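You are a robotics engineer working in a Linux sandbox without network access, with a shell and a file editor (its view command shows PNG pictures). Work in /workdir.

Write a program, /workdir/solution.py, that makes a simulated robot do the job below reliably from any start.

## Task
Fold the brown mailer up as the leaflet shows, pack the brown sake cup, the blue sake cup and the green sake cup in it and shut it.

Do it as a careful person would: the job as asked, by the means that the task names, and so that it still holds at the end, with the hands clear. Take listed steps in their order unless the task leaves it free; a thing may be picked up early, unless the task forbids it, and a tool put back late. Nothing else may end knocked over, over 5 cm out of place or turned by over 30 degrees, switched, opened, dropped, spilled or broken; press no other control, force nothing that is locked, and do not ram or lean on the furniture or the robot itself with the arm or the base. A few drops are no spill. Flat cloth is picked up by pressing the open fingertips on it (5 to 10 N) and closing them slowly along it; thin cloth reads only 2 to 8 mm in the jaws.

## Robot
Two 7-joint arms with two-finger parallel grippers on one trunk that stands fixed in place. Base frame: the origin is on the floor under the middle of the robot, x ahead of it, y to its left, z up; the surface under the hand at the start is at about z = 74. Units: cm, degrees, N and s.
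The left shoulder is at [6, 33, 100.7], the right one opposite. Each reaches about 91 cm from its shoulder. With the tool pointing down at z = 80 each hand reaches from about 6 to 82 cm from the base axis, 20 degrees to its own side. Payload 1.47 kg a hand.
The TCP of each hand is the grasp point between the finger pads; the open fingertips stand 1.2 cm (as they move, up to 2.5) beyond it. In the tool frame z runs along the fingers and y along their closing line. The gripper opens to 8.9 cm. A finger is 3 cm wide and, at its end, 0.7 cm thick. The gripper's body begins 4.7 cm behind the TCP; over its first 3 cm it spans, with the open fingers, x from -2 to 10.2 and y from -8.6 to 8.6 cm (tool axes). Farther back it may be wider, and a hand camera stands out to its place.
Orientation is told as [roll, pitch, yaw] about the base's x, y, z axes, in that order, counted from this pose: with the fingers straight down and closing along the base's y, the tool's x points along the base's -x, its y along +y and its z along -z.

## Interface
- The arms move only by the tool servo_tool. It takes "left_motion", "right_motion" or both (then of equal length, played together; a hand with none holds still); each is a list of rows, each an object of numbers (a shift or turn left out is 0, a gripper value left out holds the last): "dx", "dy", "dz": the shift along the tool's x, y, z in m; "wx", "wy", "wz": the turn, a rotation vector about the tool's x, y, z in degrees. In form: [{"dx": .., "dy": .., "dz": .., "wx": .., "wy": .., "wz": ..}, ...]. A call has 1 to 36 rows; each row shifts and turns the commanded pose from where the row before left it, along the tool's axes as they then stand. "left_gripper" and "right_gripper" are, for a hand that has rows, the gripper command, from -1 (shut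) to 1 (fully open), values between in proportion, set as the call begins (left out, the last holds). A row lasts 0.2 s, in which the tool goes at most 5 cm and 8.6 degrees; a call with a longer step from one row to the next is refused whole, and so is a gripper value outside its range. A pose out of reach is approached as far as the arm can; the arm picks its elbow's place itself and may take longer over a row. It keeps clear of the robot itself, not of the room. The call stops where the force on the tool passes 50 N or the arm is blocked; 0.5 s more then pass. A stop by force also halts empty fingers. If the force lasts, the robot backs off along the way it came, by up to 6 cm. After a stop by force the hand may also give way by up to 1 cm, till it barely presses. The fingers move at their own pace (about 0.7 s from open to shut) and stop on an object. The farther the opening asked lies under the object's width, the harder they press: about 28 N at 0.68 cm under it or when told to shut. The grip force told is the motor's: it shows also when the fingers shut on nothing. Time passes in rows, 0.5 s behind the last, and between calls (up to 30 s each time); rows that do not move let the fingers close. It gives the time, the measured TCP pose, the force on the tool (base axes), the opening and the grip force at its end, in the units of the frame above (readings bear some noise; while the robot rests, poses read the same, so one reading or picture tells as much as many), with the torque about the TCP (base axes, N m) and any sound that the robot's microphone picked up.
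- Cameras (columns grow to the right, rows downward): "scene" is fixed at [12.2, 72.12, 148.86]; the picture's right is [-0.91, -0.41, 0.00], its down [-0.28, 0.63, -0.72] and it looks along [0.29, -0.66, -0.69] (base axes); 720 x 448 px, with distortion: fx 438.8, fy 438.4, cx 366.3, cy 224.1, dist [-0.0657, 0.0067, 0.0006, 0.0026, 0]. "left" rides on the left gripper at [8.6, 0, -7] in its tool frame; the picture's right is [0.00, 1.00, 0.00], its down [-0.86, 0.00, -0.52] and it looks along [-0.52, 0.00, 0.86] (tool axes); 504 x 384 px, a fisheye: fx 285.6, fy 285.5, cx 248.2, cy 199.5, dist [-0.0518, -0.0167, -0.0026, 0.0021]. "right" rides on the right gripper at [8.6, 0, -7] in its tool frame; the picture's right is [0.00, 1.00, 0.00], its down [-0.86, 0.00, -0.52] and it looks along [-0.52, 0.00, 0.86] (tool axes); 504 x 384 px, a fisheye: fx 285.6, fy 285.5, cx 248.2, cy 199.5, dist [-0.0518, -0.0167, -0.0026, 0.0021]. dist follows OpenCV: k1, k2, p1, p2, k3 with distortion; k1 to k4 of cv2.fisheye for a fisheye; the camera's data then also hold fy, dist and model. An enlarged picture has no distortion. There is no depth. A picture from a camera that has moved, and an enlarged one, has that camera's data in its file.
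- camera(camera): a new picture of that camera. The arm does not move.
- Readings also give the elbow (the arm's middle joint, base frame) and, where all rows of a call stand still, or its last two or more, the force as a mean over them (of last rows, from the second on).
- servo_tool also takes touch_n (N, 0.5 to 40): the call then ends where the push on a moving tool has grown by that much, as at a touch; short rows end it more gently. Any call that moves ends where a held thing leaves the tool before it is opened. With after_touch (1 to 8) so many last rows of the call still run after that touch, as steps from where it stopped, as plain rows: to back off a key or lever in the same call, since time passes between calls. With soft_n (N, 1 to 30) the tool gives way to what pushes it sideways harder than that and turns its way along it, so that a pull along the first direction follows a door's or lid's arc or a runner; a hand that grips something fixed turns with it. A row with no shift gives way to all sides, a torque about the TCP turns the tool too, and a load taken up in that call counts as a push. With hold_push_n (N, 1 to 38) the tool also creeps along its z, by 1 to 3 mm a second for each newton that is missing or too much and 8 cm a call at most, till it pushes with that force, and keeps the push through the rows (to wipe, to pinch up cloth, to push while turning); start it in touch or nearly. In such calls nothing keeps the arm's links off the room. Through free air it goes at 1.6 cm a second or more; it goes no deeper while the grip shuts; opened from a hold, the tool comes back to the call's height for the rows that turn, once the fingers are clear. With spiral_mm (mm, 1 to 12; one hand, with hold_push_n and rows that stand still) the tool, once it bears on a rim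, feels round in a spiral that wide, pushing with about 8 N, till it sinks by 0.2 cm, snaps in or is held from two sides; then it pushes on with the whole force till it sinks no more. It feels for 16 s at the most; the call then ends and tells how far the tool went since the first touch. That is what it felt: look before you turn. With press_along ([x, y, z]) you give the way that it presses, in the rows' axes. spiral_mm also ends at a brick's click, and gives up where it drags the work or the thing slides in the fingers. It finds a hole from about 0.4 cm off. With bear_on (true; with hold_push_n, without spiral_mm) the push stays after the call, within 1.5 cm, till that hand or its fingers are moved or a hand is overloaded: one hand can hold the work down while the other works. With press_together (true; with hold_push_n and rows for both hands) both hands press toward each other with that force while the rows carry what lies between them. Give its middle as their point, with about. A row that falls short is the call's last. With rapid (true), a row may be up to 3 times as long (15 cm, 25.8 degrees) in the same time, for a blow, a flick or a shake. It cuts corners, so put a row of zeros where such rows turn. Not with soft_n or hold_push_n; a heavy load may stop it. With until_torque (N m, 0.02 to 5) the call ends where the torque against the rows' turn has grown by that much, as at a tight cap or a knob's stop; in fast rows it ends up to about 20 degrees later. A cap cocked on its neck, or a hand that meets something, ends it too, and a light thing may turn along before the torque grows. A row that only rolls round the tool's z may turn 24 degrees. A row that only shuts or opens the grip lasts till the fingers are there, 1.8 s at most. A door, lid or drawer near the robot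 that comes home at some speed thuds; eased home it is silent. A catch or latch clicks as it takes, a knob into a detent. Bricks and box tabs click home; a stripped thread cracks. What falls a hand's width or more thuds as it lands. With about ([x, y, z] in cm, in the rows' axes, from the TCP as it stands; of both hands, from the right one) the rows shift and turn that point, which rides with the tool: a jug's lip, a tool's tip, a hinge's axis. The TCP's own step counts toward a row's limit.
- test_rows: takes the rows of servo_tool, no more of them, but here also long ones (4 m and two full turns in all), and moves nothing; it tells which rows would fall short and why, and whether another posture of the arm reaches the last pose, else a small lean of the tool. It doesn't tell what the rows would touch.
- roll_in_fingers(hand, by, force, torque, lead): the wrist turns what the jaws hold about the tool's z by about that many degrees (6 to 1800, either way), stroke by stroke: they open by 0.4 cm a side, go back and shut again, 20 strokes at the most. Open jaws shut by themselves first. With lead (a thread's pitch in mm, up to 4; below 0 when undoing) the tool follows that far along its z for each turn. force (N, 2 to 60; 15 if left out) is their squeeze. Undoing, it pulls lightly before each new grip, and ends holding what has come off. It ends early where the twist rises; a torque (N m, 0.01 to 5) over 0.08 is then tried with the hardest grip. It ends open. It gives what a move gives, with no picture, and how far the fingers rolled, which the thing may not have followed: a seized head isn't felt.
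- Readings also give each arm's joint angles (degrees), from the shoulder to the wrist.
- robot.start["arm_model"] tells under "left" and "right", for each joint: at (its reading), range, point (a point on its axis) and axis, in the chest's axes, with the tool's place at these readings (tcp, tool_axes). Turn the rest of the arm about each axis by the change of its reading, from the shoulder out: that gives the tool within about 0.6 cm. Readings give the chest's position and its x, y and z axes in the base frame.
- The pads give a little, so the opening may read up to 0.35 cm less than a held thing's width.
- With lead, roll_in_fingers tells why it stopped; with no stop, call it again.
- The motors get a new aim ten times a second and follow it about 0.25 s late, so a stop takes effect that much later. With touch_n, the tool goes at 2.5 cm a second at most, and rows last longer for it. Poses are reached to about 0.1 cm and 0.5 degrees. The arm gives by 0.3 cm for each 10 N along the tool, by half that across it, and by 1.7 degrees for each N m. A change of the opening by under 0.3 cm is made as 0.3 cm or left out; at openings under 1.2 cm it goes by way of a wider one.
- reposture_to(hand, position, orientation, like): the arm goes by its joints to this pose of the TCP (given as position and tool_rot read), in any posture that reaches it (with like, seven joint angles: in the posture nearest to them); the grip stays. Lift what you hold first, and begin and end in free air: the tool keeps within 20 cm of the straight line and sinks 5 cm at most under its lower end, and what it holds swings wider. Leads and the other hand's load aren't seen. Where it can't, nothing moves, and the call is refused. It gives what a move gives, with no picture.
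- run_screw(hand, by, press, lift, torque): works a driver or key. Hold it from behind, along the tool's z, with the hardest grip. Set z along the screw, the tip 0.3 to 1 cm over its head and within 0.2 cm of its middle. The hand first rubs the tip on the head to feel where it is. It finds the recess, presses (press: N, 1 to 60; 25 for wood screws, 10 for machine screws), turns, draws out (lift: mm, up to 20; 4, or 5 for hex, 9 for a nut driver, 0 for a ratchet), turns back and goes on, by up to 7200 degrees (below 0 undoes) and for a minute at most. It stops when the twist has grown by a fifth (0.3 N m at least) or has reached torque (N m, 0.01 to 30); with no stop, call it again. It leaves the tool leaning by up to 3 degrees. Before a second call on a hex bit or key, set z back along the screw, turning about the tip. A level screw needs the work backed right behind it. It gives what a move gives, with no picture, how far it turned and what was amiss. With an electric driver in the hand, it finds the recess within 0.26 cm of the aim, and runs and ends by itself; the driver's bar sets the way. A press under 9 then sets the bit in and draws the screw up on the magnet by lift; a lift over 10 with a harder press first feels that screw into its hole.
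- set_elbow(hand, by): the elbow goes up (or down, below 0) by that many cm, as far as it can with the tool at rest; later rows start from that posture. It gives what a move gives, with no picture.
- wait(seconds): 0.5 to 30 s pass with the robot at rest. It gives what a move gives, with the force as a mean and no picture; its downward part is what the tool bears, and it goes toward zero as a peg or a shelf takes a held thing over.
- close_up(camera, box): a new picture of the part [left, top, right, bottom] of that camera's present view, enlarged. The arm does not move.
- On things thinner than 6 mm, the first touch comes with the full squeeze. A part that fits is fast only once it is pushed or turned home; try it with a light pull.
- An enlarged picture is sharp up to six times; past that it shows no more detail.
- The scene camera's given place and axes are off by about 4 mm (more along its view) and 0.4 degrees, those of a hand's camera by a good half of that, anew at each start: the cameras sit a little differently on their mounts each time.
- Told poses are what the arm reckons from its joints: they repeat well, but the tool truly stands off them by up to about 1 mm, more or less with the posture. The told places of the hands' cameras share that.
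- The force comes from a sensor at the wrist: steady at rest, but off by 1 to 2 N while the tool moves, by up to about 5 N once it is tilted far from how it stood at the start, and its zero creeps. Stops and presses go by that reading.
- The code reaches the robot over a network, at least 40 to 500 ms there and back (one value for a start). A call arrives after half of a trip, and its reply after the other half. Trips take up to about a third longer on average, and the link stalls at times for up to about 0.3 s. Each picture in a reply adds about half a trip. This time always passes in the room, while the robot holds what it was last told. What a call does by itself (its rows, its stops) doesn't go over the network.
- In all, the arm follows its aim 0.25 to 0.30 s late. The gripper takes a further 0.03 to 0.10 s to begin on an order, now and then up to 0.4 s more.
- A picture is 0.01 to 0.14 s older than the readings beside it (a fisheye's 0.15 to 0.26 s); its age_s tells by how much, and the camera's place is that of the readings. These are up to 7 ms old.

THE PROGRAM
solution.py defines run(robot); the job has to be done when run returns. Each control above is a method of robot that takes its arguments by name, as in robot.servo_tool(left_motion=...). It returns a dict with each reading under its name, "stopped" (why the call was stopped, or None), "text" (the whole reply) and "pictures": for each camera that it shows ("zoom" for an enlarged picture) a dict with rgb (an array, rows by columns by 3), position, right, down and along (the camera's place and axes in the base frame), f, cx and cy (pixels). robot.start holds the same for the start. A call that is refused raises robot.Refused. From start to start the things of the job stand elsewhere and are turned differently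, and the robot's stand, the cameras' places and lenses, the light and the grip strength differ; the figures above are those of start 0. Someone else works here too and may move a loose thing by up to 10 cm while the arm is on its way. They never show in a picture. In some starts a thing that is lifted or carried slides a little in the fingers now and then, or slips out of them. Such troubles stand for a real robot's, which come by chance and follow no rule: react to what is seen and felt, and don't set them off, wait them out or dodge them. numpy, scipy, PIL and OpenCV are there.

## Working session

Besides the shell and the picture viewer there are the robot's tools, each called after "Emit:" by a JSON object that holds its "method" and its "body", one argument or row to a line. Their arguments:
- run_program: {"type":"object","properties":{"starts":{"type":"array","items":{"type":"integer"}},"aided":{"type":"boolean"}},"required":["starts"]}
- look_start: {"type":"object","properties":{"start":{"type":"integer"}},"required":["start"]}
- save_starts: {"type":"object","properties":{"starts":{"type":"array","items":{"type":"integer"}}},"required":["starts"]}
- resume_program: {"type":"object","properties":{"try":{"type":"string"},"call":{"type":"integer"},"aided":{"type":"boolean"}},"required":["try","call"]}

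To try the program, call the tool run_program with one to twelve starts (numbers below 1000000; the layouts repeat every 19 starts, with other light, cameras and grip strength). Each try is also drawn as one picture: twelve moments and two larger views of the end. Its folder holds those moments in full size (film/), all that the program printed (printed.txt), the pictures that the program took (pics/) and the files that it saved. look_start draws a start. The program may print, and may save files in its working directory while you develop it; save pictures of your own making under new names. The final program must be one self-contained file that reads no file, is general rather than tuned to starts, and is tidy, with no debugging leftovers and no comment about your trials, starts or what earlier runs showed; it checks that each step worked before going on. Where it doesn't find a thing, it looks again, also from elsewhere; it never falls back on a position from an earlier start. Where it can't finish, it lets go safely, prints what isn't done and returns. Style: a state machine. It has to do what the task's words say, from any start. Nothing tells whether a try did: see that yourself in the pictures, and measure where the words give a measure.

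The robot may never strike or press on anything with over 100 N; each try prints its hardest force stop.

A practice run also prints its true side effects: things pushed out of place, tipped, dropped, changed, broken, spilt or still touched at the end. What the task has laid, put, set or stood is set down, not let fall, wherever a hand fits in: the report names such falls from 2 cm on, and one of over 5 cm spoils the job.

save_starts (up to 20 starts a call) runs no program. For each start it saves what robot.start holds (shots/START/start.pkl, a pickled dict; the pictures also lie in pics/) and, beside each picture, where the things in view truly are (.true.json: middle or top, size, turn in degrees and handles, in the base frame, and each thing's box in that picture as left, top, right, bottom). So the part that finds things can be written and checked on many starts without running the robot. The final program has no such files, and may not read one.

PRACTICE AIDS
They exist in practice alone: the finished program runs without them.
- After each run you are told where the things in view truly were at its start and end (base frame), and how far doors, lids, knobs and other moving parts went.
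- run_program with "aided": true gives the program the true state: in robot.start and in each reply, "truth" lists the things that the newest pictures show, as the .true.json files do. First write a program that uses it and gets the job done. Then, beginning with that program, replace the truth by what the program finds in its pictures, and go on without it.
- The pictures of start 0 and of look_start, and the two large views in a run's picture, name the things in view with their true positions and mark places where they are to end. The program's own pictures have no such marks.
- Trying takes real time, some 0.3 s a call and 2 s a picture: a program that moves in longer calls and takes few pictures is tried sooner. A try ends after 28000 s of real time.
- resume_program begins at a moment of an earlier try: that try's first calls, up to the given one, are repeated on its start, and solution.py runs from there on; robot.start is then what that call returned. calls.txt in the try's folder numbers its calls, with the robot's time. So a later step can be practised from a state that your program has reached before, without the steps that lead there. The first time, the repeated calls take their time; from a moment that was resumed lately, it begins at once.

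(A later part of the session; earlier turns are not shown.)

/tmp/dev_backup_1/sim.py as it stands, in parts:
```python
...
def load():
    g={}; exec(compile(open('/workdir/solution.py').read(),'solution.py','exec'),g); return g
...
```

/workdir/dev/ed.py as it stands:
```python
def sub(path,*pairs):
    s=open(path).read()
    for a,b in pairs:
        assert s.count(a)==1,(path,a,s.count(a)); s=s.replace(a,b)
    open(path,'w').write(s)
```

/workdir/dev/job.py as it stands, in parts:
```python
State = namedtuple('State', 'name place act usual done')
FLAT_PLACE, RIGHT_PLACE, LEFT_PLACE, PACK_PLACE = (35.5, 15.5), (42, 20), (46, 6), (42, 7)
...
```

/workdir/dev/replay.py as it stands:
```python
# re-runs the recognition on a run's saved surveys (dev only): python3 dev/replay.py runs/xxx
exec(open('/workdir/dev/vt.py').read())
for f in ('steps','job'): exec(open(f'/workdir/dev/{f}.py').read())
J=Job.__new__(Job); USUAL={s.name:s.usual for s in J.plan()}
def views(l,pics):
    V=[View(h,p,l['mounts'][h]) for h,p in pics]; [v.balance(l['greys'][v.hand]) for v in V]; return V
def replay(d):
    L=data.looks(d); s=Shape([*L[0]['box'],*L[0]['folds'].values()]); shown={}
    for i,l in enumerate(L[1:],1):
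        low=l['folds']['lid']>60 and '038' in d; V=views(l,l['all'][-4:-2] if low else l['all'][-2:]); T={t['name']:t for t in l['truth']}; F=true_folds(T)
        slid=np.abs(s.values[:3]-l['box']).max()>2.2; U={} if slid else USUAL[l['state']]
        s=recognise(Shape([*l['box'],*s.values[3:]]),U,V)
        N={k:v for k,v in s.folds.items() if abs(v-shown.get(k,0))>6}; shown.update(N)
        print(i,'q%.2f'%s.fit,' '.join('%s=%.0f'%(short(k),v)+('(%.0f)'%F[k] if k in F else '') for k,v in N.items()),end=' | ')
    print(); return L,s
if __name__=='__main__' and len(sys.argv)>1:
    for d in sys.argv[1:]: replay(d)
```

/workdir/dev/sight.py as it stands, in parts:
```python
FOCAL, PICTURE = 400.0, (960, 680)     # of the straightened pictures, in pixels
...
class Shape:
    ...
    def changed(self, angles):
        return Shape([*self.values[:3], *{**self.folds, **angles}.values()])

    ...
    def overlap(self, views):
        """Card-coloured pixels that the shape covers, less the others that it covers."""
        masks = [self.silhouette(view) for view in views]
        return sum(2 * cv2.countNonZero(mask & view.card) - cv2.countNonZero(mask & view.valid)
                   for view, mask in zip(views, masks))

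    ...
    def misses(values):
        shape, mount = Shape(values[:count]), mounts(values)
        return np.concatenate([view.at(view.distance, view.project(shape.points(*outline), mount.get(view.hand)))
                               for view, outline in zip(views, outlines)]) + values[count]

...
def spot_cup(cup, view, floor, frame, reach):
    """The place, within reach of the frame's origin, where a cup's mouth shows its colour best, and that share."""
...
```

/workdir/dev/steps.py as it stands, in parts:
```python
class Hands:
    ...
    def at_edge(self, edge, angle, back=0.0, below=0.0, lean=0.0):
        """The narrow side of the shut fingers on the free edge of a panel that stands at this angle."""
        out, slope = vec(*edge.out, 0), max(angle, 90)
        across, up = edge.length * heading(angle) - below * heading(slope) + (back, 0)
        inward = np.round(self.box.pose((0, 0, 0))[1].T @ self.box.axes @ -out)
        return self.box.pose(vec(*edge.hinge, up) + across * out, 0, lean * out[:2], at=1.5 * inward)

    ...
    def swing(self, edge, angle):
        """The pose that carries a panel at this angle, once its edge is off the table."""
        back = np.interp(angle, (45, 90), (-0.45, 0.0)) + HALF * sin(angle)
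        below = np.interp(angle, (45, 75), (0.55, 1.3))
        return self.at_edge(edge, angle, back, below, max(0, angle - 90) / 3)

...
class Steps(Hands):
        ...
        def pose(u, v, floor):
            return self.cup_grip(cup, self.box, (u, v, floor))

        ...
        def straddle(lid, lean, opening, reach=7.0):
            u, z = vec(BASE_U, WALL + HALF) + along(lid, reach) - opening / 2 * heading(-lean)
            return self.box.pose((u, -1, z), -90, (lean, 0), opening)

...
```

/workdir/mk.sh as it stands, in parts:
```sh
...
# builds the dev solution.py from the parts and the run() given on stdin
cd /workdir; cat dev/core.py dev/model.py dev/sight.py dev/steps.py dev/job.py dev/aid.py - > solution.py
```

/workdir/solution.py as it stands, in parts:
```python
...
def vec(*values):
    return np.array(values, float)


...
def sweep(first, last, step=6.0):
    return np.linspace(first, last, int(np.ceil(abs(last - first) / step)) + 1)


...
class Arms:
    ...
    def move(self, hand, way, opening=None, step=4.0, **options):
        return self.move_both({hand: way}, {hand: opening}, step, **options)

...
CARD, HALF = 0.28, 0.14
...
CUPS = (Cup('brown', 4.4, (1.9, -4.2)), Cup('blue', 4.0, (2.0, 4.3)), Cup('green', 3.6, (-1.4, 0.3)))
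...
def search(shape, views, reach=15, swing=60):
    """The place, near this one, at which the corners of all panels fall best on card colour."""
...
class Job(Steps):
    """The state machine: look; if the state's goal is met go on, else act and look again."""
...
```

```bash
cd /workdir && cat dev/job.py && cat dev/aid.py
```

```text
State = namedtuple('State', 'name place act usual done')

FLAT_PLACE, RIGHT_PLACE, LEFT_PLACE, PACK_PLACE = (35.5, 15.5), (42, 20), (46, 6), (42, 7)
VIEWPOINTS = ((-2, 16, 30, 14), (5, 13, 36, 8), (-6, 19, 33, 16))   # ahead, aside, up and lean of the hands
TRIES = 3


class Job(Steps):
    """The state machine: look; if the state's goal is met go on, else act and look again."""

    def __init__(self, robot):
        super().__init__(robot)
        self.states = list(self.plan())

    def plan(self):
        """The states, in the leaflet's order. Each tells the angles that its creases usually spring back to."""
        def fold(name, place, act, usual, slack):
            return State(name, place, act, usual, lambda: all(self.folds[c] > a - slack for c, a in usual.items()))

        def lock(hand, place):
            parts = 'outer wall', 'wall top', 'inner wall', 'front ear', 'back ear'
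            usual = dict.fromkeys(['front wall', 'back wall', *(f'{hand} {part}' for part in parts)], 89)
            return State(f'lock the {hand} inner wall', place, partial(self.lock_side, hand), usual,
                         lambda: hand in self.locked and self.folds[hand + ' outer wall'] > 83)

        def pack(cup):
            return State(f'pack the {cup.name} cup', PACK_PLACE, partial(self.pack, cup), {}, lambda: cup in self.packed)

        yield fold('fold up the front wall', FLAT_PLACE, self.fold_front_wall, {'front wall': 84}, 8)
        yield fold('lift the tuck flap', FLAT_PLACE, self.lift_flap, {'flap': 30}, 13)
        yield fold('fold up the back wall', FLAT_PLACE, self.fold_back_wall, {'back wall': 80}, 13)
        for hand in HANDS:
            ears = {f'{hand} front ear': 82, f'{hand} back ear': 82}
            yield fold(f'fold in the {hand} ears', RIGHT_PLACE, partial(self.fold_ears, hand), ears, 25)
        for hand, place in (('right', RIGHT_PLACE), ('left', LEFT_PLACE)):
            wall = {f'{hand} outer wall': 50}
            yield fold(f'raise the {hand} outer wall', place, partial(self.raise_side, hand), wall, 17)
            yield lock(hand, place)
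        yield from map(pack, CUPS)
        yield fold('fold the tuck flap', PACK_PLACE, self.crease_flap, {'flap': 80}, 12)
        for hand in ('right', 'left'):
            yield fold(f'fold the {hand} wing', PACK_PLACE, partial(self.fold_wing, hand), {f'{hand} wing': 95}, 15)
        yield fold('shut the lid', PACK_PLACE, self.shut_lid, {'lid': 91}, 4)

    def run(self):
        try:
            self.survey({})
            while self.states:
                self.work_at(self.states[0])
                self.states.pop(0)
        except Failed as trouble:
            print(f'Stopped: {trouble}.')
            print('Not done:', '; '.join(state.name for state in self.states))

    def work_at(self, state):
        tries = slides = 0
        while not state.done():
            if tries == TRIES:
                raise Failed(f'could not {state.name}')
            usual = {}
            try:
                if self.is_at(state.place, 1.5 + 0.5 * slides):
                    tries, slides, usual = tries + 1, 0, state.usual
                    state.act()
                else:
                    slides += 1
                    tries += slides > TRIES
                    self.slide(Frame(*state.place, 0))
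            except Failed as trouble:
                print(f'Trouble with "{state.name}": {trouble}.')
                self.insist(self.back_out)
            self.survey(usual)

    def is_at(self, place, slack):
        return np.linalg.norm(self.box.origin[:2] - place) < min(slack, 2.5) and abs(self.box.yaw) < 5

    def insist(self, action):
        """Repeats a move toward free air that was stopped."""
        for _ in range(TRIES - 1):
            try:
                return action()
            except Failed as trouble:
                print(f'Trouble in getting clear: {trouble}.')
        return action()

    def clear_hands(self, viewpoint):
        """Lets go, and takes each hand to where its camera sees the whole mailer from that hand's side."""
        ahead, aside, up, lean = viewpoint
        middle = self.box.point((8 * cos(self.folds['back wall']), 0, 0))[:2] if self.box else MIDDLE
        for hand in sorted(HANDS, key=lambda hand: hand in self.pinching or hand in self.pressing):
            side = SIDE[hand]
            self.let_go(hand)
            self.travel(hand, Frame(*middle, 0).pose((ahead, aside * side, up), 270 * side, (0, lean * side), FULL))
        self.arms.move_both({hand: [self.arms.aim[hand]] * 3 for hand in HANDS}, dict.fromkeys(HANDS, FULL))

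    def survey(self, usual):
        """Measures where the mailer is, how far its creases are folded and which cups stand in it."""
        for viewpoint in VIEWPOINTS:
            self.insist(partial(self.clear_hands, viewpoint))
            views = [self.eyes.view(hand) for hand in HANDS]
            if self.eyes.calibrated:
                shape = recognise(Shape([*self.box.origin[:2], self.box.yaw, *self.folds.values()]), usual, views)
            else:
                shape = self.eyes.find_blank(views)
            if self.eyes.calibrated and shape.fit > 0.65:
                break
        else:
            raise Failed('the mailer is not to be seen')
        self.box, self.folds = shape.frame, shape.folds
        if len(self.locked) == 2:
            spots = {cup: max((spot_cup(cup, view, CARD, self.box, (4.5, 8)) for view in views), key=lambda spot: spot[1])
                     for cup in CUPS}
            self.packed = {cup: place for cup, (place, share) in spots.items() if share > 0.7}
        self.note('survey %.2f' % shape.fit)


import pickle
np.set_printoptions(suppress=True)
def short(n): return ''.join({'left':'L','right':'R','front':'f','back':'b','ear':'e','wall':'','outer':'out','inner':'in','wing':'w'}.get(w,w) for w in n.split())
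def true_folds(T): return {n[13:].replace('lid wing','wing').replace('tuck ',''):t['now'] for n,t in T.items() if 'now' in t}
def true_box(T):
    m=T.get('brown mailer'); return m and Frame(m['centre'][0],m['centre'][1],(m['yaw']+270)%360-180)
def true_cups(L): return {c:vec(*t['centre']) for t in L if 'cup' in t['name'] for c in CUPS if abs(sorted(t['size'])[1]-c.width)<.15}
def arm_line(m,q):
    R=np.eye(3); t=np.zeros(3); P=[]; A=[]
    for p,a,d in zip(np.array(m['point']),np.array(m['axis']),np.array(q)-m['at']):
        Q=turn(*a/np.linalg.norm(a)*d); P.append(R@p+t); A.append(R@a); t=t+R@(p-Q@p); R=R@Q
    tcp=R@m['tcp']+t; K=[P[0]-[0,0,26],P[0],P[2],P[3],P[4]+A[4]*((P[3]-P[4])@A[4]),P[4],P[6],P[6]+(tcp-P[6])*.4]
    return np.vstack([np.linspace(a,b,12) for a,b in zip(K,K[1:])])
class Spy:
    """records the truth beside each picture"""
    def __init__(s,r): s.r=r; s.truth=[]; s.saved=[]
    def __getattr__(s,n): return getattr(s.r,n)
    def camera(s,camera):
        r=s.r.camera(camera=camera); s.truth+=r.get('truth',[]); s.saved.append((camera,r['pictures'][camera]['position'],r.get('truth',[]))); return r
class Watched(Job):
    """the real job, with a log"""
    clear=(99,); verbose=False; notes=(); count=0; detail=False
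    def __init__(s,robot):
        s.local=s.detail="touch" in vars(robot); super().__init__(robot if s.local else Spy(robot)); s.arms.log=s.log; s.note=s.dev_note; s.shown={}; s.looks=[]; s.file=open('log.txt','w') if not s.local else None; s.cups=true_cups(robot.start.get('truth',[])); s.worst=[1,0]
    def say(s,*a,always=False):
        if s.file: print(*a,file=s.file,flush=True)
        if s.detail or always: print(*a)
    def dev_note(s,tag):
        if tag.startswith('survey'):
            L,s.robot.truth=s.robot.truth,[]; T={t['name']:t for t in L}; b=true_box(T); F=true_folds(T)
            s.looks.append(dict(kind='survey',state=s.states[0].name,at=[x[:2] for x in s.robot.saved],truth=L,box=(*s.box.origin[:2],s.box.yaw),folds=dict(s.folds),mounts=s.eyes.mounts,greys=s.eyes.greys)); s.robot.saved=[]; pickle.dump(s.looks,open('looks.pkl','wb'))
            N={k:v for k,v in s.folds.items() if abs(v-s.shown.get(k,0))>6}; s.shown.update(N); e=np.linalg.norm(b.origin-s.box.origin) if b else 0
            s.worst=[min(s.worst[0],float(tag[7:])),max(s.worst[1],e)]
            s.say('%.0fs'%s.arms.reading['time_s'],'(%.1f %.1f %.0f)'%(*s.box.origin[:2],s.box.yaw),'q'+tag[9:],'e%.1f'%e if e>.2 else '',' '.join('%s=%.0f'%(short(k),v)+('(%.0f)'%F[k] if k in F else '') for k,v in N.items()),' '.join('%s(%.1f %.1f)'%(c.name[:2],*s.box.local(p)[:2]) for c,p in s.packed.items()) if 'pack' in s.states[0].name else '','arms %.1f %s'%s.clear if s.clear[0]<15 else ''); s.clear=(99,)
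        elif tag.startswith('lift'):
            if tag not in('lift 0 True False','lift 1 True True') and not(tag.startswith('lift edge') and abs(float(tag.split()[2]))<.25): s.say('  ',tag)
        elif tag=='top pressed': s.say('  ',tag,'F %.0f %.0f'%(s.arms.force('left')[2],s.arms.force('right')[2]))
        elif tag.startswith('cup'): s.say('  ',tag,*([np.round(p,1) for c,p in true_cups(s.robot.truth).items() if c.name in s.states[0].name] if 'seen' in tag and not s.local else []))
        elif tag in s.notes:
            for h in HANDS: s.robot.camera(camera=h)
            if s.local: s.robot.report(); s.robot.frames.append(s.robot.d.qpos.copy())
    def log(s,ways):
        A=s.arms; L=A.reading
        P,Q=[arm_line(s.robot.start['arm_model'][h],L[h+'_joint angles']) for h in HANDS]; D=np.linalg.norm(P[:,None]-Q,axis=2); i,k=np.unravel_index(D.argmin(),D.shape)
        s.clear=min(s.clear,(round(D.min(),1),'t%.0f L%d R%d'%(L['time_s'],i//12,k//12)))
        snd=[l for l in L['text'].split('\n') if 'heard' in l]
        if snd: s.say('  ',L['time_s'],snd[0][-40:],always='click' not in snd[0])
        for h,w in ways.items():
            p,R=A.pose(h); e=np.linalg.norm(p-w[-1][0]); ea=np.degrees(Rot.from_matrix(R.T@w[-1][1]).magnitude()); st=L['stopped'] or ''
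            line=(' ',h[0],L['time_s'],np.round(s.box.local(p+R[:,2]*tip_length(A.opening(h))),1) if s.box else p,'F',np.round(A.force(h)),'e%.1f/%.0f'%(e,ea),'o',A.opening(h),st[:110])
            if s.verbose or s.count<8 and ((st and 'was asked' not in st and ('left the tool' not in st or 'pack' in s.states[0].name)) or (e>2.5 and not st) or ea>4):
                s.count+=not s.verbose; s.say(*line,always=True)
            elif s.file: print(*line,file=s.file,flush=True)
class Local(Watched):
    """stand-in: truth instead of pictures"""
    def survey(s,usual):
        s.clear_hands(VIEWPOINTS[0]); L=s.robot.camera('left')['truth']; T={t['name']:t for t in L}; s.box=true_box(T); F=true_folds(T); s.folds.update({k:v+(8 if v>60 and k!='lid' else 0) for k,v in F.items()})
        s.packed={c:p for c,p in true_cups(L).items() if np.all(np.abs(s.box.local(p))<(5,9,4))}
        N={k:v for k,v in F.items() if abs(v-s.shown.get(k,0))>2.5}; s.shown.update(N)
        print('S %.0fs'%s.arms.reading['time_s'],'(%.1f %.1f %.0f)'%(*s.box.origin[:2],s.box.yaw),' '.join('%s=%.0f'%(short(k),v) for k,v in N.items()),'arms %.1f %s'%s.clear if s.clear[0]<16 else ''); s.clear=(99,); s.robot.report(); s.robot.frames.append(s.robot.d.qpos.copy())
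    def reach_cup(s,cup):
        p=true_cups(s.robot.camera('left')['truth'])[cup]; pose=s.cup_grip(cup,Frame(*p[:2],-45),(0,0,p[2]-TABLE-1.9))
        s.travel('right',Frame(44,-22,0).pose((0,0,24),-30,(12,-6),FULL),FULL); s.travel('right',raised(pose,4.2),cup.width+3,height=14); return pose
```

```bash
cd /workdir && cat dev/sight.py
```

```text
FOCAL, PICTURE = 400.0, (960, 680)     # of the straightened pictures, in pixels
MOUNT_ERROR = vec(0.25, 0.25, 0.25, 0.25, 0.25, 0.25)   # of a hand camera, in cm and degrees


class View:
    """A hand camera's picture, straightened, and how far each pixel is from the edge of what is card-coloured."""

    def __init__(self, hand, picture, mount):
        self.hand, self.mount = hand, mount
        self.place = vec(*picture['position'])
        self.axes = vec(*(picture[name] for name in ('right', 'down', 'along'))).T
        lens = vec((picture['f'], 0, picture['cx']), (0, picture['fy'], picture['cy']), (0, 0, 1))
        straight = vec((FOCAL, 0, PICTURE[0] / 2), (0, FOCAL, PICTURE[1] / 2), (0, 0, 1))
        maps = cv2.fisheye.initUndistortRectifyMap(lens, vec(*picture['dist']), np.eye(3), straight, PICTURE, cv2.CV_32F)
        smooth = cv2.GaussianBlur(np.float32(picture['rgb']), (0, 0), 0.7)
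        self.log = np.log(cv2.remap(smooth, *maps, cv2.INTER_LINEAR) + 6)
        self.valid = cv2.remap(np.ones(smooth.shape[:2], np.uint8), *maps, cv2.INTER_NEAREST)
        self.card = self.distance = self.tint = None

    def balance(self, grey=None):
        """Takes colours relative to the table's, which is measured if it is not given."""
        tint = self.log - self.log[..., 1:2]
        if grey is None:
            spots = self.project(np.mgrid[24:62, -14:48, TABLE:TABLE + 1].reshape(3, -1).T)
            lit = spots[self.at(self.log[..., 1], spots) > np.log(50)]
            tints = np.stack([self.at(tint[..., k], lit) for k in range(3)], axis=1)
            warmth = tints[:, 0] - tints[:, 2]
            grey = np.median(tints[warmth < np.percentile(warmth, 15) + 0.15], axis=0)
        self.tint = tint - grey
        self.card = np.uint8(self.tint[..., 0] - self.tint[..., 2] > 0.2)
        inside, outside = (cv2.distanceTransform(mask, cv2.DIST_L2, 5) for mask in (self.card, 1 - self.card))
        self.distance = cv2.GaussianBlur(outside - inside + self.card - 0.5, (0, 0), 0.8)
        return grey

    def project(self, points, mount=None):
        mount = self.mount if mount is None else mount
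        local = ((points - self.place) @ self.axes - mount[:3]) @ turn(*mount[3:])
        return FOCAL * local[..., :2] / np.maximum(local[..., 2:], 0.5) + vec(*PICTURE) / 2

    @staticmethod
    def at(image, pixels, order=1, outside=0.0):
        return map_coordinates(image, [pixels[..., 1], pixels[..., 0]], order=order, cval=outside)


class Shape:
    """The mailer's place and crease angles as one vector: x, y, yaw, creases."""

    def __init__(self, values):
        self.values = vec(*values)
        self.fit = 0.0                 # the share of its outline that was found in the pictures
        self.frame = Frame(*self.values[:3])
        self.folds = dict(zip(CREASES, self.values[3:]))
        swings = Rot.from_rotvec([vec(*PANELS[name].axis, 0) * self.folds[name] for name in CREASES], degrees=True)
        poses = {'base': (self.frame.origin, self.frame.axes)}
        for name, swing in zip(CREASES, swings.as_matrix()):
            (origin, axes), hinge = poses[PANELS[name].parent], vec(*PANELS[name].hinge, HALF)
            poses[name] = origin + axes @ (hinge - swing @ hinge), axes @ swing
        self.origins, self.axes = (np.array(part) for part in zip(*poses.values()))

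    def changed(self, angles):
        return Shape([*self.values[:3], *{**self.folds, **angles}.values()])

    def points(self, panels, spots):
        """Where these spots of the flat blank, on these panels, have got to."""
        return self.origins[panels] + np.einsum('nij,nj->ni', self.axes[panels], spots)

    def hulls(self, view):
        """For each panel, the corners that make its outline in the picture, and their pixels."""
        for slab, origin, axes in zip(SLABS, self.origins, self.axes):
            pixels = np.float32(view.project(origin + slab @ axes.T))
            order = cv2.convexHull(pixels, returnPoints=False)[:, 0]
            yield slab[order], pixels[order]

    def silhouette(self, view):
        mask = np.zeros(PICTURE[::-1], np.uint8)
        for _, pixels in self.hulls(view):
            cv2.fillConvexPoly(mask, np.int32(np.clip(pixels, -1e4, 1e4) * 16), 1, shift=4)
        return mask

    def overlap(self, views):
        """Card-coloured pixels that the shape covers, less the others that it covers."""
        masks = [self.silhouette(view) for view in views]
        return sum(2 * cv2.countNonZero(mask & view.card) - cv2.countNonZero(mask & view.valid)
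                   for view, mask in zip(views, masks))

    def outline(self, view):
        """Panels and spots along the edge of the silhouette."""
        mask, panels, spots = self.silhouette(view), [], []
        for panel, (corners, pixels) in enumerate(self.hulls(view)):
            for k in range(len(corners)):
                run = pixels[k] - pixels[k - 1]
                count = int(np.linalg.norm(corners[k] - corners[k - 1]) / 0.5)
                shares = (np.arange(count) + 0.5)[:, None] / max(count, 1)
                along = corners[k - 1] + shares * (corners[k] - corners[k - 1])
                beside = view.project(self.points([panel] * count, along)) + 2 * vec(run[1], -run[0]) / np.hypot(*run)
                free = (view.at(mask, beside, 0) == 0) & (view.at(view.valid, beside, 0) == 1)
                panels += [panel] * free.sum()
                spots += list(along[free])
        return np.array(panels, int), np.reshape(spots, (-1, 3))


SLABS = [vec(*[(u, v, z) for u, v in panel.outline for z in (0, CARD)]) for panel in PANELS.values()]


def search(shape, views, reach=15, swing=60):
    """The place, near this one, at which the corners of all panels fall best on card colour."""
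    corners = shape.frame.local(np.vstack([origin + slab[::2] @ axes.T
                                           for slab, origin, axes in zip(SLABS, shape.origins, shape.axes)]))
    shifts = np.mgrid[-reach:reach + 1, -reach:reach + 1, :1].reshape(3, -1).T
    best = []
    for yaw in shape.frame.yaw + sweep(-swing, swing, 4):
        points = shape.frame.origin + shifts[:, None] + corners @ turn(0, 0, yaw).T
        cost = sum(np.clip(view.at(view.distance, view.project(points), 0, 8), -2, 25).mean(axis=1) for view in views)
        best.append((cost.min(), *shape.values[:2] + shifts[cost.argmin(), :2], yaw))
    return Shape([*min(best)[1:], *shape.values[3:]])


def scan(shape, views, creases, usual):
    """Tries each crease through its range. The usual angle stands unless another one is clearly better."""
    for name in creases:
        angles = [usual[name], shape.folds[name], *sweep(0, 100, 4)]
        gains = [shape.changed({name: a}).overlap(views) + 250 * (a == usual[name]) - abs(a - usual[name]) for a in angles]
        shape = shape.changed({name: angles[np.argmax(gains)]})
    return shape


def refine(shape, views, calibrate=False):
    """Moves the outline onto the edges of the card colour. Returns the shape and the cameras' mounting errors."""
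    count = len(shape.values)
    first = np.concatenate([shape.values, [0.0], np.zeros(12 * calibrate)])
    slack = np.concatenate([[20, 20, 40], [3.0] * len(CREASES), [0.5], np.tile(MOUNT_ERROR, 2 * calibrate) / 2])
    values = first

    def mounts(values):
        return dict(zip(HANDS, values[count + 1:].reshape(-1, 6)))

    def misses(values):
        shape, mount = Shape(values[:count]), mounts(values)
        return np.concatenate([view.at(view.distance, view.project(shape.points(*outline), mount.get(view.hand)))
                               for view, outline in zip(views, outlines)]) + values[count]

    def costs(values, scale):
        miss = misses(values)
        return np.concatenate([np.sign(miss) * scale * np.sqrt(np.log1p((miss / scale) ** 2)), (values - first) / slack])

    for scale in (6.0, 2.0, 1.0):
        outlines = [Shape(values[:count]).outline(view) for view in views]
        values = least_squares(costs, values, lambda v, s: approx_fprime(v, costs, 0.01, s), args=(scale,), max_nfev=10).x
    shape = Shape(values[:count])
    shape.fit = np.mean(np.abs(misses(values)) < 2.0) if all(len(panels) > 20 for panels, _ in outlines) else 0.0
    return shape, mounts(values)


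def recognise(before, expected, views):
    """The mailer's shape after a step that should have brought some creases to the expected angles."""
    best = None
    for guess, creases in ((before.changed(expected), expected), (before, expected), (before, CREASES * 2)):
        placed = refine(search(guess, views), views)[0].changed(guess.folds)
        refined = refine(scan(placed, views, creases, guess.folds), views)[0]
        shape, fit = scan(refined, views, expected, guess.folds), refined.fit
        if best is None or shape.overlap(views) > best.overlap(views) + 500:
            best, best.fit = shape, fit
        if best.fit > 0.85:
            break
    return best


def glaze(view, cup):
    """The pixels that have this cup's colour."""
    red, blue = view.tint[..., 0], view.tint[..., 2]
    return view.valid & {'green': (red + blue < -0.14) & (red < 0),
                         'blue': (blue - red > 0.22) & (red < -0.03),
                         'brown': (red + 0.6 * blue > 0.11) & (blue < 0.02)}[cup.name]


def spot_cup(cup, view, floor, frame, reach):
    """The place, within reach of the frame's origin, where a cup's mouth shows its colour best, and that share."""
    grid = frame.point(np.moveaxis(np.mgrid[-reach[0]:reach[0]:0.2, -reach[1]:reach[1]:0.2, :1], 0, -1)[:, :, 0])
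    colour = view.at(np.float32(glaze(view, cup)), view.project(grid + (0, 0, floor + CUP_HEIGHT)))
    disc = np.float32(np.hypot(*np.mgrid[-12:13, -12:13]) * 0.2 < cup.width / 2)
    shares = cv2.filter2D(colour, -1, disc / disc.sum(), borderType=cv2.BORDER_CONSTANT)
    return vec(*grid.reshape(-1, 3)[shares.argmax(), :2], floor), shares.max()


def fit_cup(cup, views, place):
    """Fits the glazed upper half of an upright cup to the views. Returns x, y and the height of its foot,
    which only several views can tell, and the agreement in the worst view."""
    colours = [glaze(view, cup) for view in views]
    body = vec(*[(*heading(a) * (cup.width / 2 - SLEEVE), TABLE + z) for a in range(0, 360, 12) for z in GLAZE])

    def covered(place):
        """In each view, the pixels that the cup would cover and those of them that have its colour."""
        for view, colour in zip(views, colours):
            mask = np.zeros_like(colour)
            pixels = np.int32(np.clip(view.project(body + place), -1e4, 1e4) * 16)
            cv2.fillConvexPoly(mask, cv2.convexHull(pixels), 1, shift=4)
            yield cv2.countNonZero(mask) + 1, cv2.countNonZero(mask & colour)

    steps = np.mgrid[-1:2, -1:2, -1:2].reshape(3, -1).T * (1, 1, len(views) > 1)
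    areas = vec(*covered(place))[:, 0]
    for size in (0.6, 0.4, 0.3, 0.2, 0.15, 0.1, 0.05):
        place = max(place + size * steps, key=lambda place: np.sum(vec(*covered(place)) @ (-1, 2) / areas))
    return place, min(coloured / area for area, coloured in covered(place))


class Eyes:
    """Takes pictures with the hand cameras, and keeps what it has learned about them."""

    def __init__(self, robot):
        self.robot = robot
        self.mounts = dict.fromkeys(HANDS, np.zeros(6))
        self.greys = {}
        self.calibrated = False

    def view(self, hand, picture=None):
        if picture is None:
            self.robot.wait(seconds=0.5)
            picture = self.robot.camera(camera=hand)['pictures'][hand]
        view = View(hand, picture, self.mounts[hand])
        self.greys[hand] = view.balance(self.greys.get(hand) if self.calibrated else None)
        return view

    def find_blank(self, views):
        """Finds the flat blank. Seen from several sides, it also tells how the cameras sit on their mounts."""
        flat = dict.fromkeys(CREASES, 0.0)
        found = refine(search(Shape([*MIDDLE, 0, *flat.values()]), views, 22, 92), views)[0].changed(flat)
        greys = dict(self.greys)
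        earlier = [self.view(hand, self.robot.start['pictures'][hand]) for hand in HANDS]
        self.greys = greys
        for chosen in (views + earlier, views):
            shape, mounts = refine(found, chosen, calibrate=True)
            if shape.fit > 0.8:
                self.mounts, self.calibrated = mounts, True
                break
        return shape
```

```bash
cd /workdir && ls runs | tail -10 && ls runs/$(ls runs | tail -1) && cat runs/$(ls runs | tail -1)/printed.txt | head -60
```

```text
035_start1
035_start22
035_start52
035_start73
036_start52
037_start52
038_start73
039_start105
039_start110
039_start113
calls.txt
film
film.png
log.txt
looks.pkl
pics
printed.txt
solution.py
  r 914.9 [-12.4 -27.1   5.1] F [ 0. -1.  0.] e29.4/45 o 0.0 stopped in row 1 (right hand): the held thing left the tool; the commanded pose is now the measured one
Trouble with "pack the green cup": the arm was stopped: stopped in row 1 (right hand): the held thing left the tool; the commanded pose is now the measured one.
end 1191s fit 0.84 err 0.13
```

```bash
cd /workdir && cat > dev/final.py <<'EOF'
"""builds the final solution.py from the parts, without the logging hooks"""
import ast, re
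HEAD = '''"""Folds a mailer up from its flat blank, packs three sake cups in it and shuts it.

The job is a state machine (class Job). After every action both hands let go and look at the mailer.
A model of its panels is fitted to the two pictures, and what is measured decides what is done next.
Lengths are in cm, angles in degrees and forces in N.
"""
'''
TAIL = '''

def run(robot):
    Job(robot).run()
'''
text = ''.join(open(f'dev/{n}.py').read() for n in ('core', 'model', 'sight', 'steps', 'job'))
lines = [l for l in text.split('\n') if not re.search(r'self\.note\b|self\.log = None|if self\.log:', l)]
text = HEAD + '\n'.join(lines).rstrip('\n') + '\n' + TAIL
open('solution.py', 'w').write(text)
tree = ast.parse(text)
words = re.findall(r'[A-Za-z_]\w*', text)
names = {n.name for n in ast.walk(tree) if isinstance(n, (ast.FunctionDef, ast.ClassDef))}
names |= {n.id for n in ast.walk(tree) if isinstance(n, ast.Name) and isinstance(n.ctx, ast.Store)}
names |= {n.attr for n in ast.walk(tree) if isinstance(n, ast.Attribute) and isinstance(n.ctx, ast.Store)}
names |= {a.asname or a.name for n in ast.walk(tree) if isinstance(n, (ast.Import, ast.ImportFrom)) for a in n.names}
print('once only:', sorted(n for n in names if words.count(n) < 2))
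for f in ast.walk(tree):
    if isinstance(f, ast.FunctionDef):
        st = {n.id for n in ast.walk(f) if isinstance(n, ast.Name) and isinstance(n.ctx, ast.Store)} | {a.arg for a in f.args.args}
        ld = {n.id for n in ast.walk(f) if isinstance(n, ast.Name) and isinstance(n.ctx, ast.Load)}
        if st - ld - {'_', 'self'}: print('unused in', f.name, st - ld - {'_', 'self'})
print('long:', [(i + 1, len(l)) for i, l in enumerate(text.split('\n')) if len(l) > 120])
print(len(text.split('\n')), 'lines')
EOF
python dev/final.py; python - <<'EOF'
import json,glob,collections
S=collections.defaultdict(set)
for f in glob.glob('/workdir/shots/*/pics/*.true.json')+glob.glob('/workdir/shots/*/*.true.json'):
    d=json.load(open(f))
    d=d if isinstance(d,list) else d.get('things',d)
    for t in d:
        if 'cup' in t['name']: S[t['name']].add((tuple(t['size']),round(t['centre'][2],1)))
for k,v in S.items(): print(k,v)
EOF
cat dev/ed.py
```

```text
once only: []
long: [(256, 121), (364, 123), (386, 121), (390, 122), (699, 121), (848, 122), (862, 121), (925, 123), (1008, 121), (1047, 121), (1131, 122)]
1138 lines
sake cup {((4.0, 4.0, 3.8), 76.8), ((4.4, 4.4, 3.8), 76.8), ((3.6, 3.6, 3.8), 76.8)}
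def sub(path,*pairs):
    s=open(path).read()
    for a,b in pairs:
        assert s.count(a)==1,(path,a,s.count(a)); s=s.replace(a,b)
    open(path,'w').write(s)
```

```bash
cd /workdir && for n in 256 364 386 390 699 848 862 925 1008 1047 1131; do sed -n "${n}p" solution.py; done
```

```text
        maps = cv2.fisheye.initUndistortRectifyMap(lens, vec(*picture['dist']), np.eye(3), straight, PICTURE, cv2.CV_32F)
        gains = [shape.changed({name: a}).overlap(views) + 250 * (a == usual[name]) - abs(a - usual[name]) for a in angles]
        return np.concatenate([np.sign(miss) * scale * np.sqrt(np.log1p((miss / scale) ** 2)), (values - first) / slack])
        values = least_squares(costs, values, lambda v, s: approx_fprime(v, costs, 0.01, s), args=(scale,), max_nfev=10).x
        self.arms.move('right', [self.swing(edge, a) for a in sweep(135, 70, 5)] + [self.at_edge(edge, 60, 2)], step=1.5)
        """The least gap, up to 0.3 cm, that a cup at the frame's origin and the fingers beside it leave to other cups."""
            places = {other: fit_cup(other, [view], place)[0] for other, (place, share) in spots.items() if share > 0.65}
            if arms.move('right', [pose(min(u, 0), v, 4.6), pose(u, v, CARD + 2.0)], step=2.0, touch_n=8.0, carrying=True):
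        arms.move('right', [straddle(lid, np.interp(lid, (66, 90), (-8, 5)), 6.0) for lid in sweep(66, 91, 3)], step=0.5)
            return State(f'pack the {cup.name} cup', PACK_PLACE, partial(self.pack, cup), {}, lambda: cup in self.packed)
            spots = {cup: max((spot_cup(cup, view, CARD, self.box, (4.5, 8)) for view in views), key=lambda spot: spot[1])
```

```bash
cd /workdir && cp -r dev /tmp/dev_backup_2 && python - <<'EOF'
import sys; sys.path.insert(0,'dev')
from ed import sub
sub('dev/sight.py',
("""        maps = cv2.fisheye.initUndistortRectifyMap(lens, vec(*picture['dist']), np.eye(3), straight, PICTURE, cv2.CV_32F)
""","""        bend = vec(*picture['dist'])
        maps = cv2.fisheye.initUndistortRectifyMap(lens, bend, np.eye(3), straight, PICTURE, cv2.CV_32F)
"""),
("""        gains = [shape.changed({name: a}).overlap(views) + 250 * (a == usual[name]) - abs(a - usual[name]) for a in angles]
""","""        gains = [shape.changed({name: a}).overlap(views) + 250 * (a == usual[name]) - abs(a - usual[name])
                 for a in angles]
"""),
("""        miss = misses(values)
        return np.concatenate([np.sign(miss) * scale * np.sqrt(np.log1p((miss / scale) ** 2)), (values - first) / slack])
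""","""        miss = misses(values) / scale
        return np.concatenate([np.sign(miss) * scale * np.sqrt(np.log1p(miss ** 2)), (values - first) / slack])

    def slopes(values, scale):
        return approx_fprime(values, costs, 0.01, scale)
"""),
("""least_squares(costs, values, lambda v, s: approx_fprime(v, costs, 0.01, s), args=(scale,), max_nfev=10).x""",
 """least_squares(costs, values, slopes, args=(scale,), max_nfev=10).x"""))
sub('dev/steps.py',
("""        self.arms.move('right', [self.swing(edge, a) for a in sweep(135, 70, 5)] + [self.at_edge(edge, 60, 2)], step=1.5)
""","""        way = [self.swing(edge, a) for a in sweep(135, 70, 5)]
        self.arms.move('right', way + [self.at_edge(edge, 60, 2)], step=1.5)
"""),
('''"""The least gap, up to 0.3 cm, that a cup at the frame's origin and the fingers beside it leave to other cups."""''',
 '''"""The least gap, up to 0.3 cm, that a cup at the frame's origin and the fingers leave to other cups."""'''),
("""            places = {other: fit_cup(other, [view], place)[0] for other, (place, share) in spots.items() if share > 0.65}
""","""            places = {other: fit_cup(other, [view], spot)[0] for other, (spot, share) in spots.items() if share > 0.65}
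"""),
("""            if arms.move('right', [pose(min(u, 0), v, 4.6), pose(u, v, CARD + 2.0)], step=2.0, touch_n=8.0, carrying=True):
""","""            way = [pose(min(u, 0), v, 4.6), pose(u, v, CARD + 2.0)]
            if arms.move('right', way, step=2.0, touch_n=8.0, carrying=True):
"""),
("""        arms.move('right', [straddle(lid, np.interp(lid, (66, 90), (-8, 5)), 6.0) for lid in sweep(66, 91, 3)], step=0.5)
""","""        swing = [straddle(lid, np.interp(lid, (66, 90), (-8, 5)), 6.0) for lid in sweep(66, 91, 3)]
        arms.move('right', swing, step=0.5)
"""))
sub('dev/job.py',
("""            return State(f'pack the {cup.name} cup', PACK_PLACE, partial(self.pack, cup), {}, lambda: cup in self.packed)
""","""            return State(f'pack the {cup.name} cup', PACK_PLACE, partial(self.pack, cup), {},
                         lambda: cup in self.packed)
"""),
("""            spots = {cup: max((spot_cup(cup, view, CARD, self.box, (4.5, 8)) for view in views), key=lambda spot: spot[1])
                     for cup in CUPS}
            self.packed = {cup: place for cup, (place, share) in spots.items() if share > 0.7}
""","""            self.packed = {cup: place for cup in CUPS for view in views
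                           for place, share in [spot_cup(cup, view, CARD, self.box, (4.5, 8))] if share > 0.7}
""" if False else """            self.packed = dict(cups_in(self.box, views))
"""))
sub('dev/sight.py',
('''def fit_cup(cup, views, place):''','''def cups_in(box, views):
    """The cups that stand in the mailer, with their places."""
    for cup in CUPS:
        place, share = max((spot_cup(cup, view, CARD, box, (4.5, 8)) for view in views), key=lambda spot: spot[1])
        if share > 0.7:
            yield cup, place


def fit_cup(cup, views, place):'''))
EOF
python dev/final.py; python dev/replay.py runs/039_start110 2>&1 | tail -8; python -c "import solution"
```

```text
once only: []
long: []
1153 lines
1 q0.97  | 2 q0.96 f=84 | 3 q0.95 flap=30 | 4 q0.90 b=81 | 5 q0.93  | 6 q0.92 b=75 Lfe=82(86) Lbe=82(78) Lin=7(0) | 7 q0.92 Lout=-6(0) Rfe=82(83) Rbe=82(78) | 8 q0.88 Rout=52(51) | 9 q0.91 b=87 Rfe=89(89) Rbe=89(89) Rout=89(90) Rtop=89(84) Rin=89(95) | 10 q0.94  | 11 q0.96 Lout=49(50) | 12 q0.95 f=90 lid=8(4) Lfe=89(90) Lbe=89 Lout=89(90) Ltop=89(94) Lin=89(85) | 13 q0.94  | 14 q0.95  | 15 q0.96  | 16 q0.96 Lbe=82(89) | 17 q0.96 flap=80(79) | 18 q0.95 Rw=95(95) | 19 q0.96 lid=1(2) Lw=95(96) | 20 q0.99 lid=91 | 
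```

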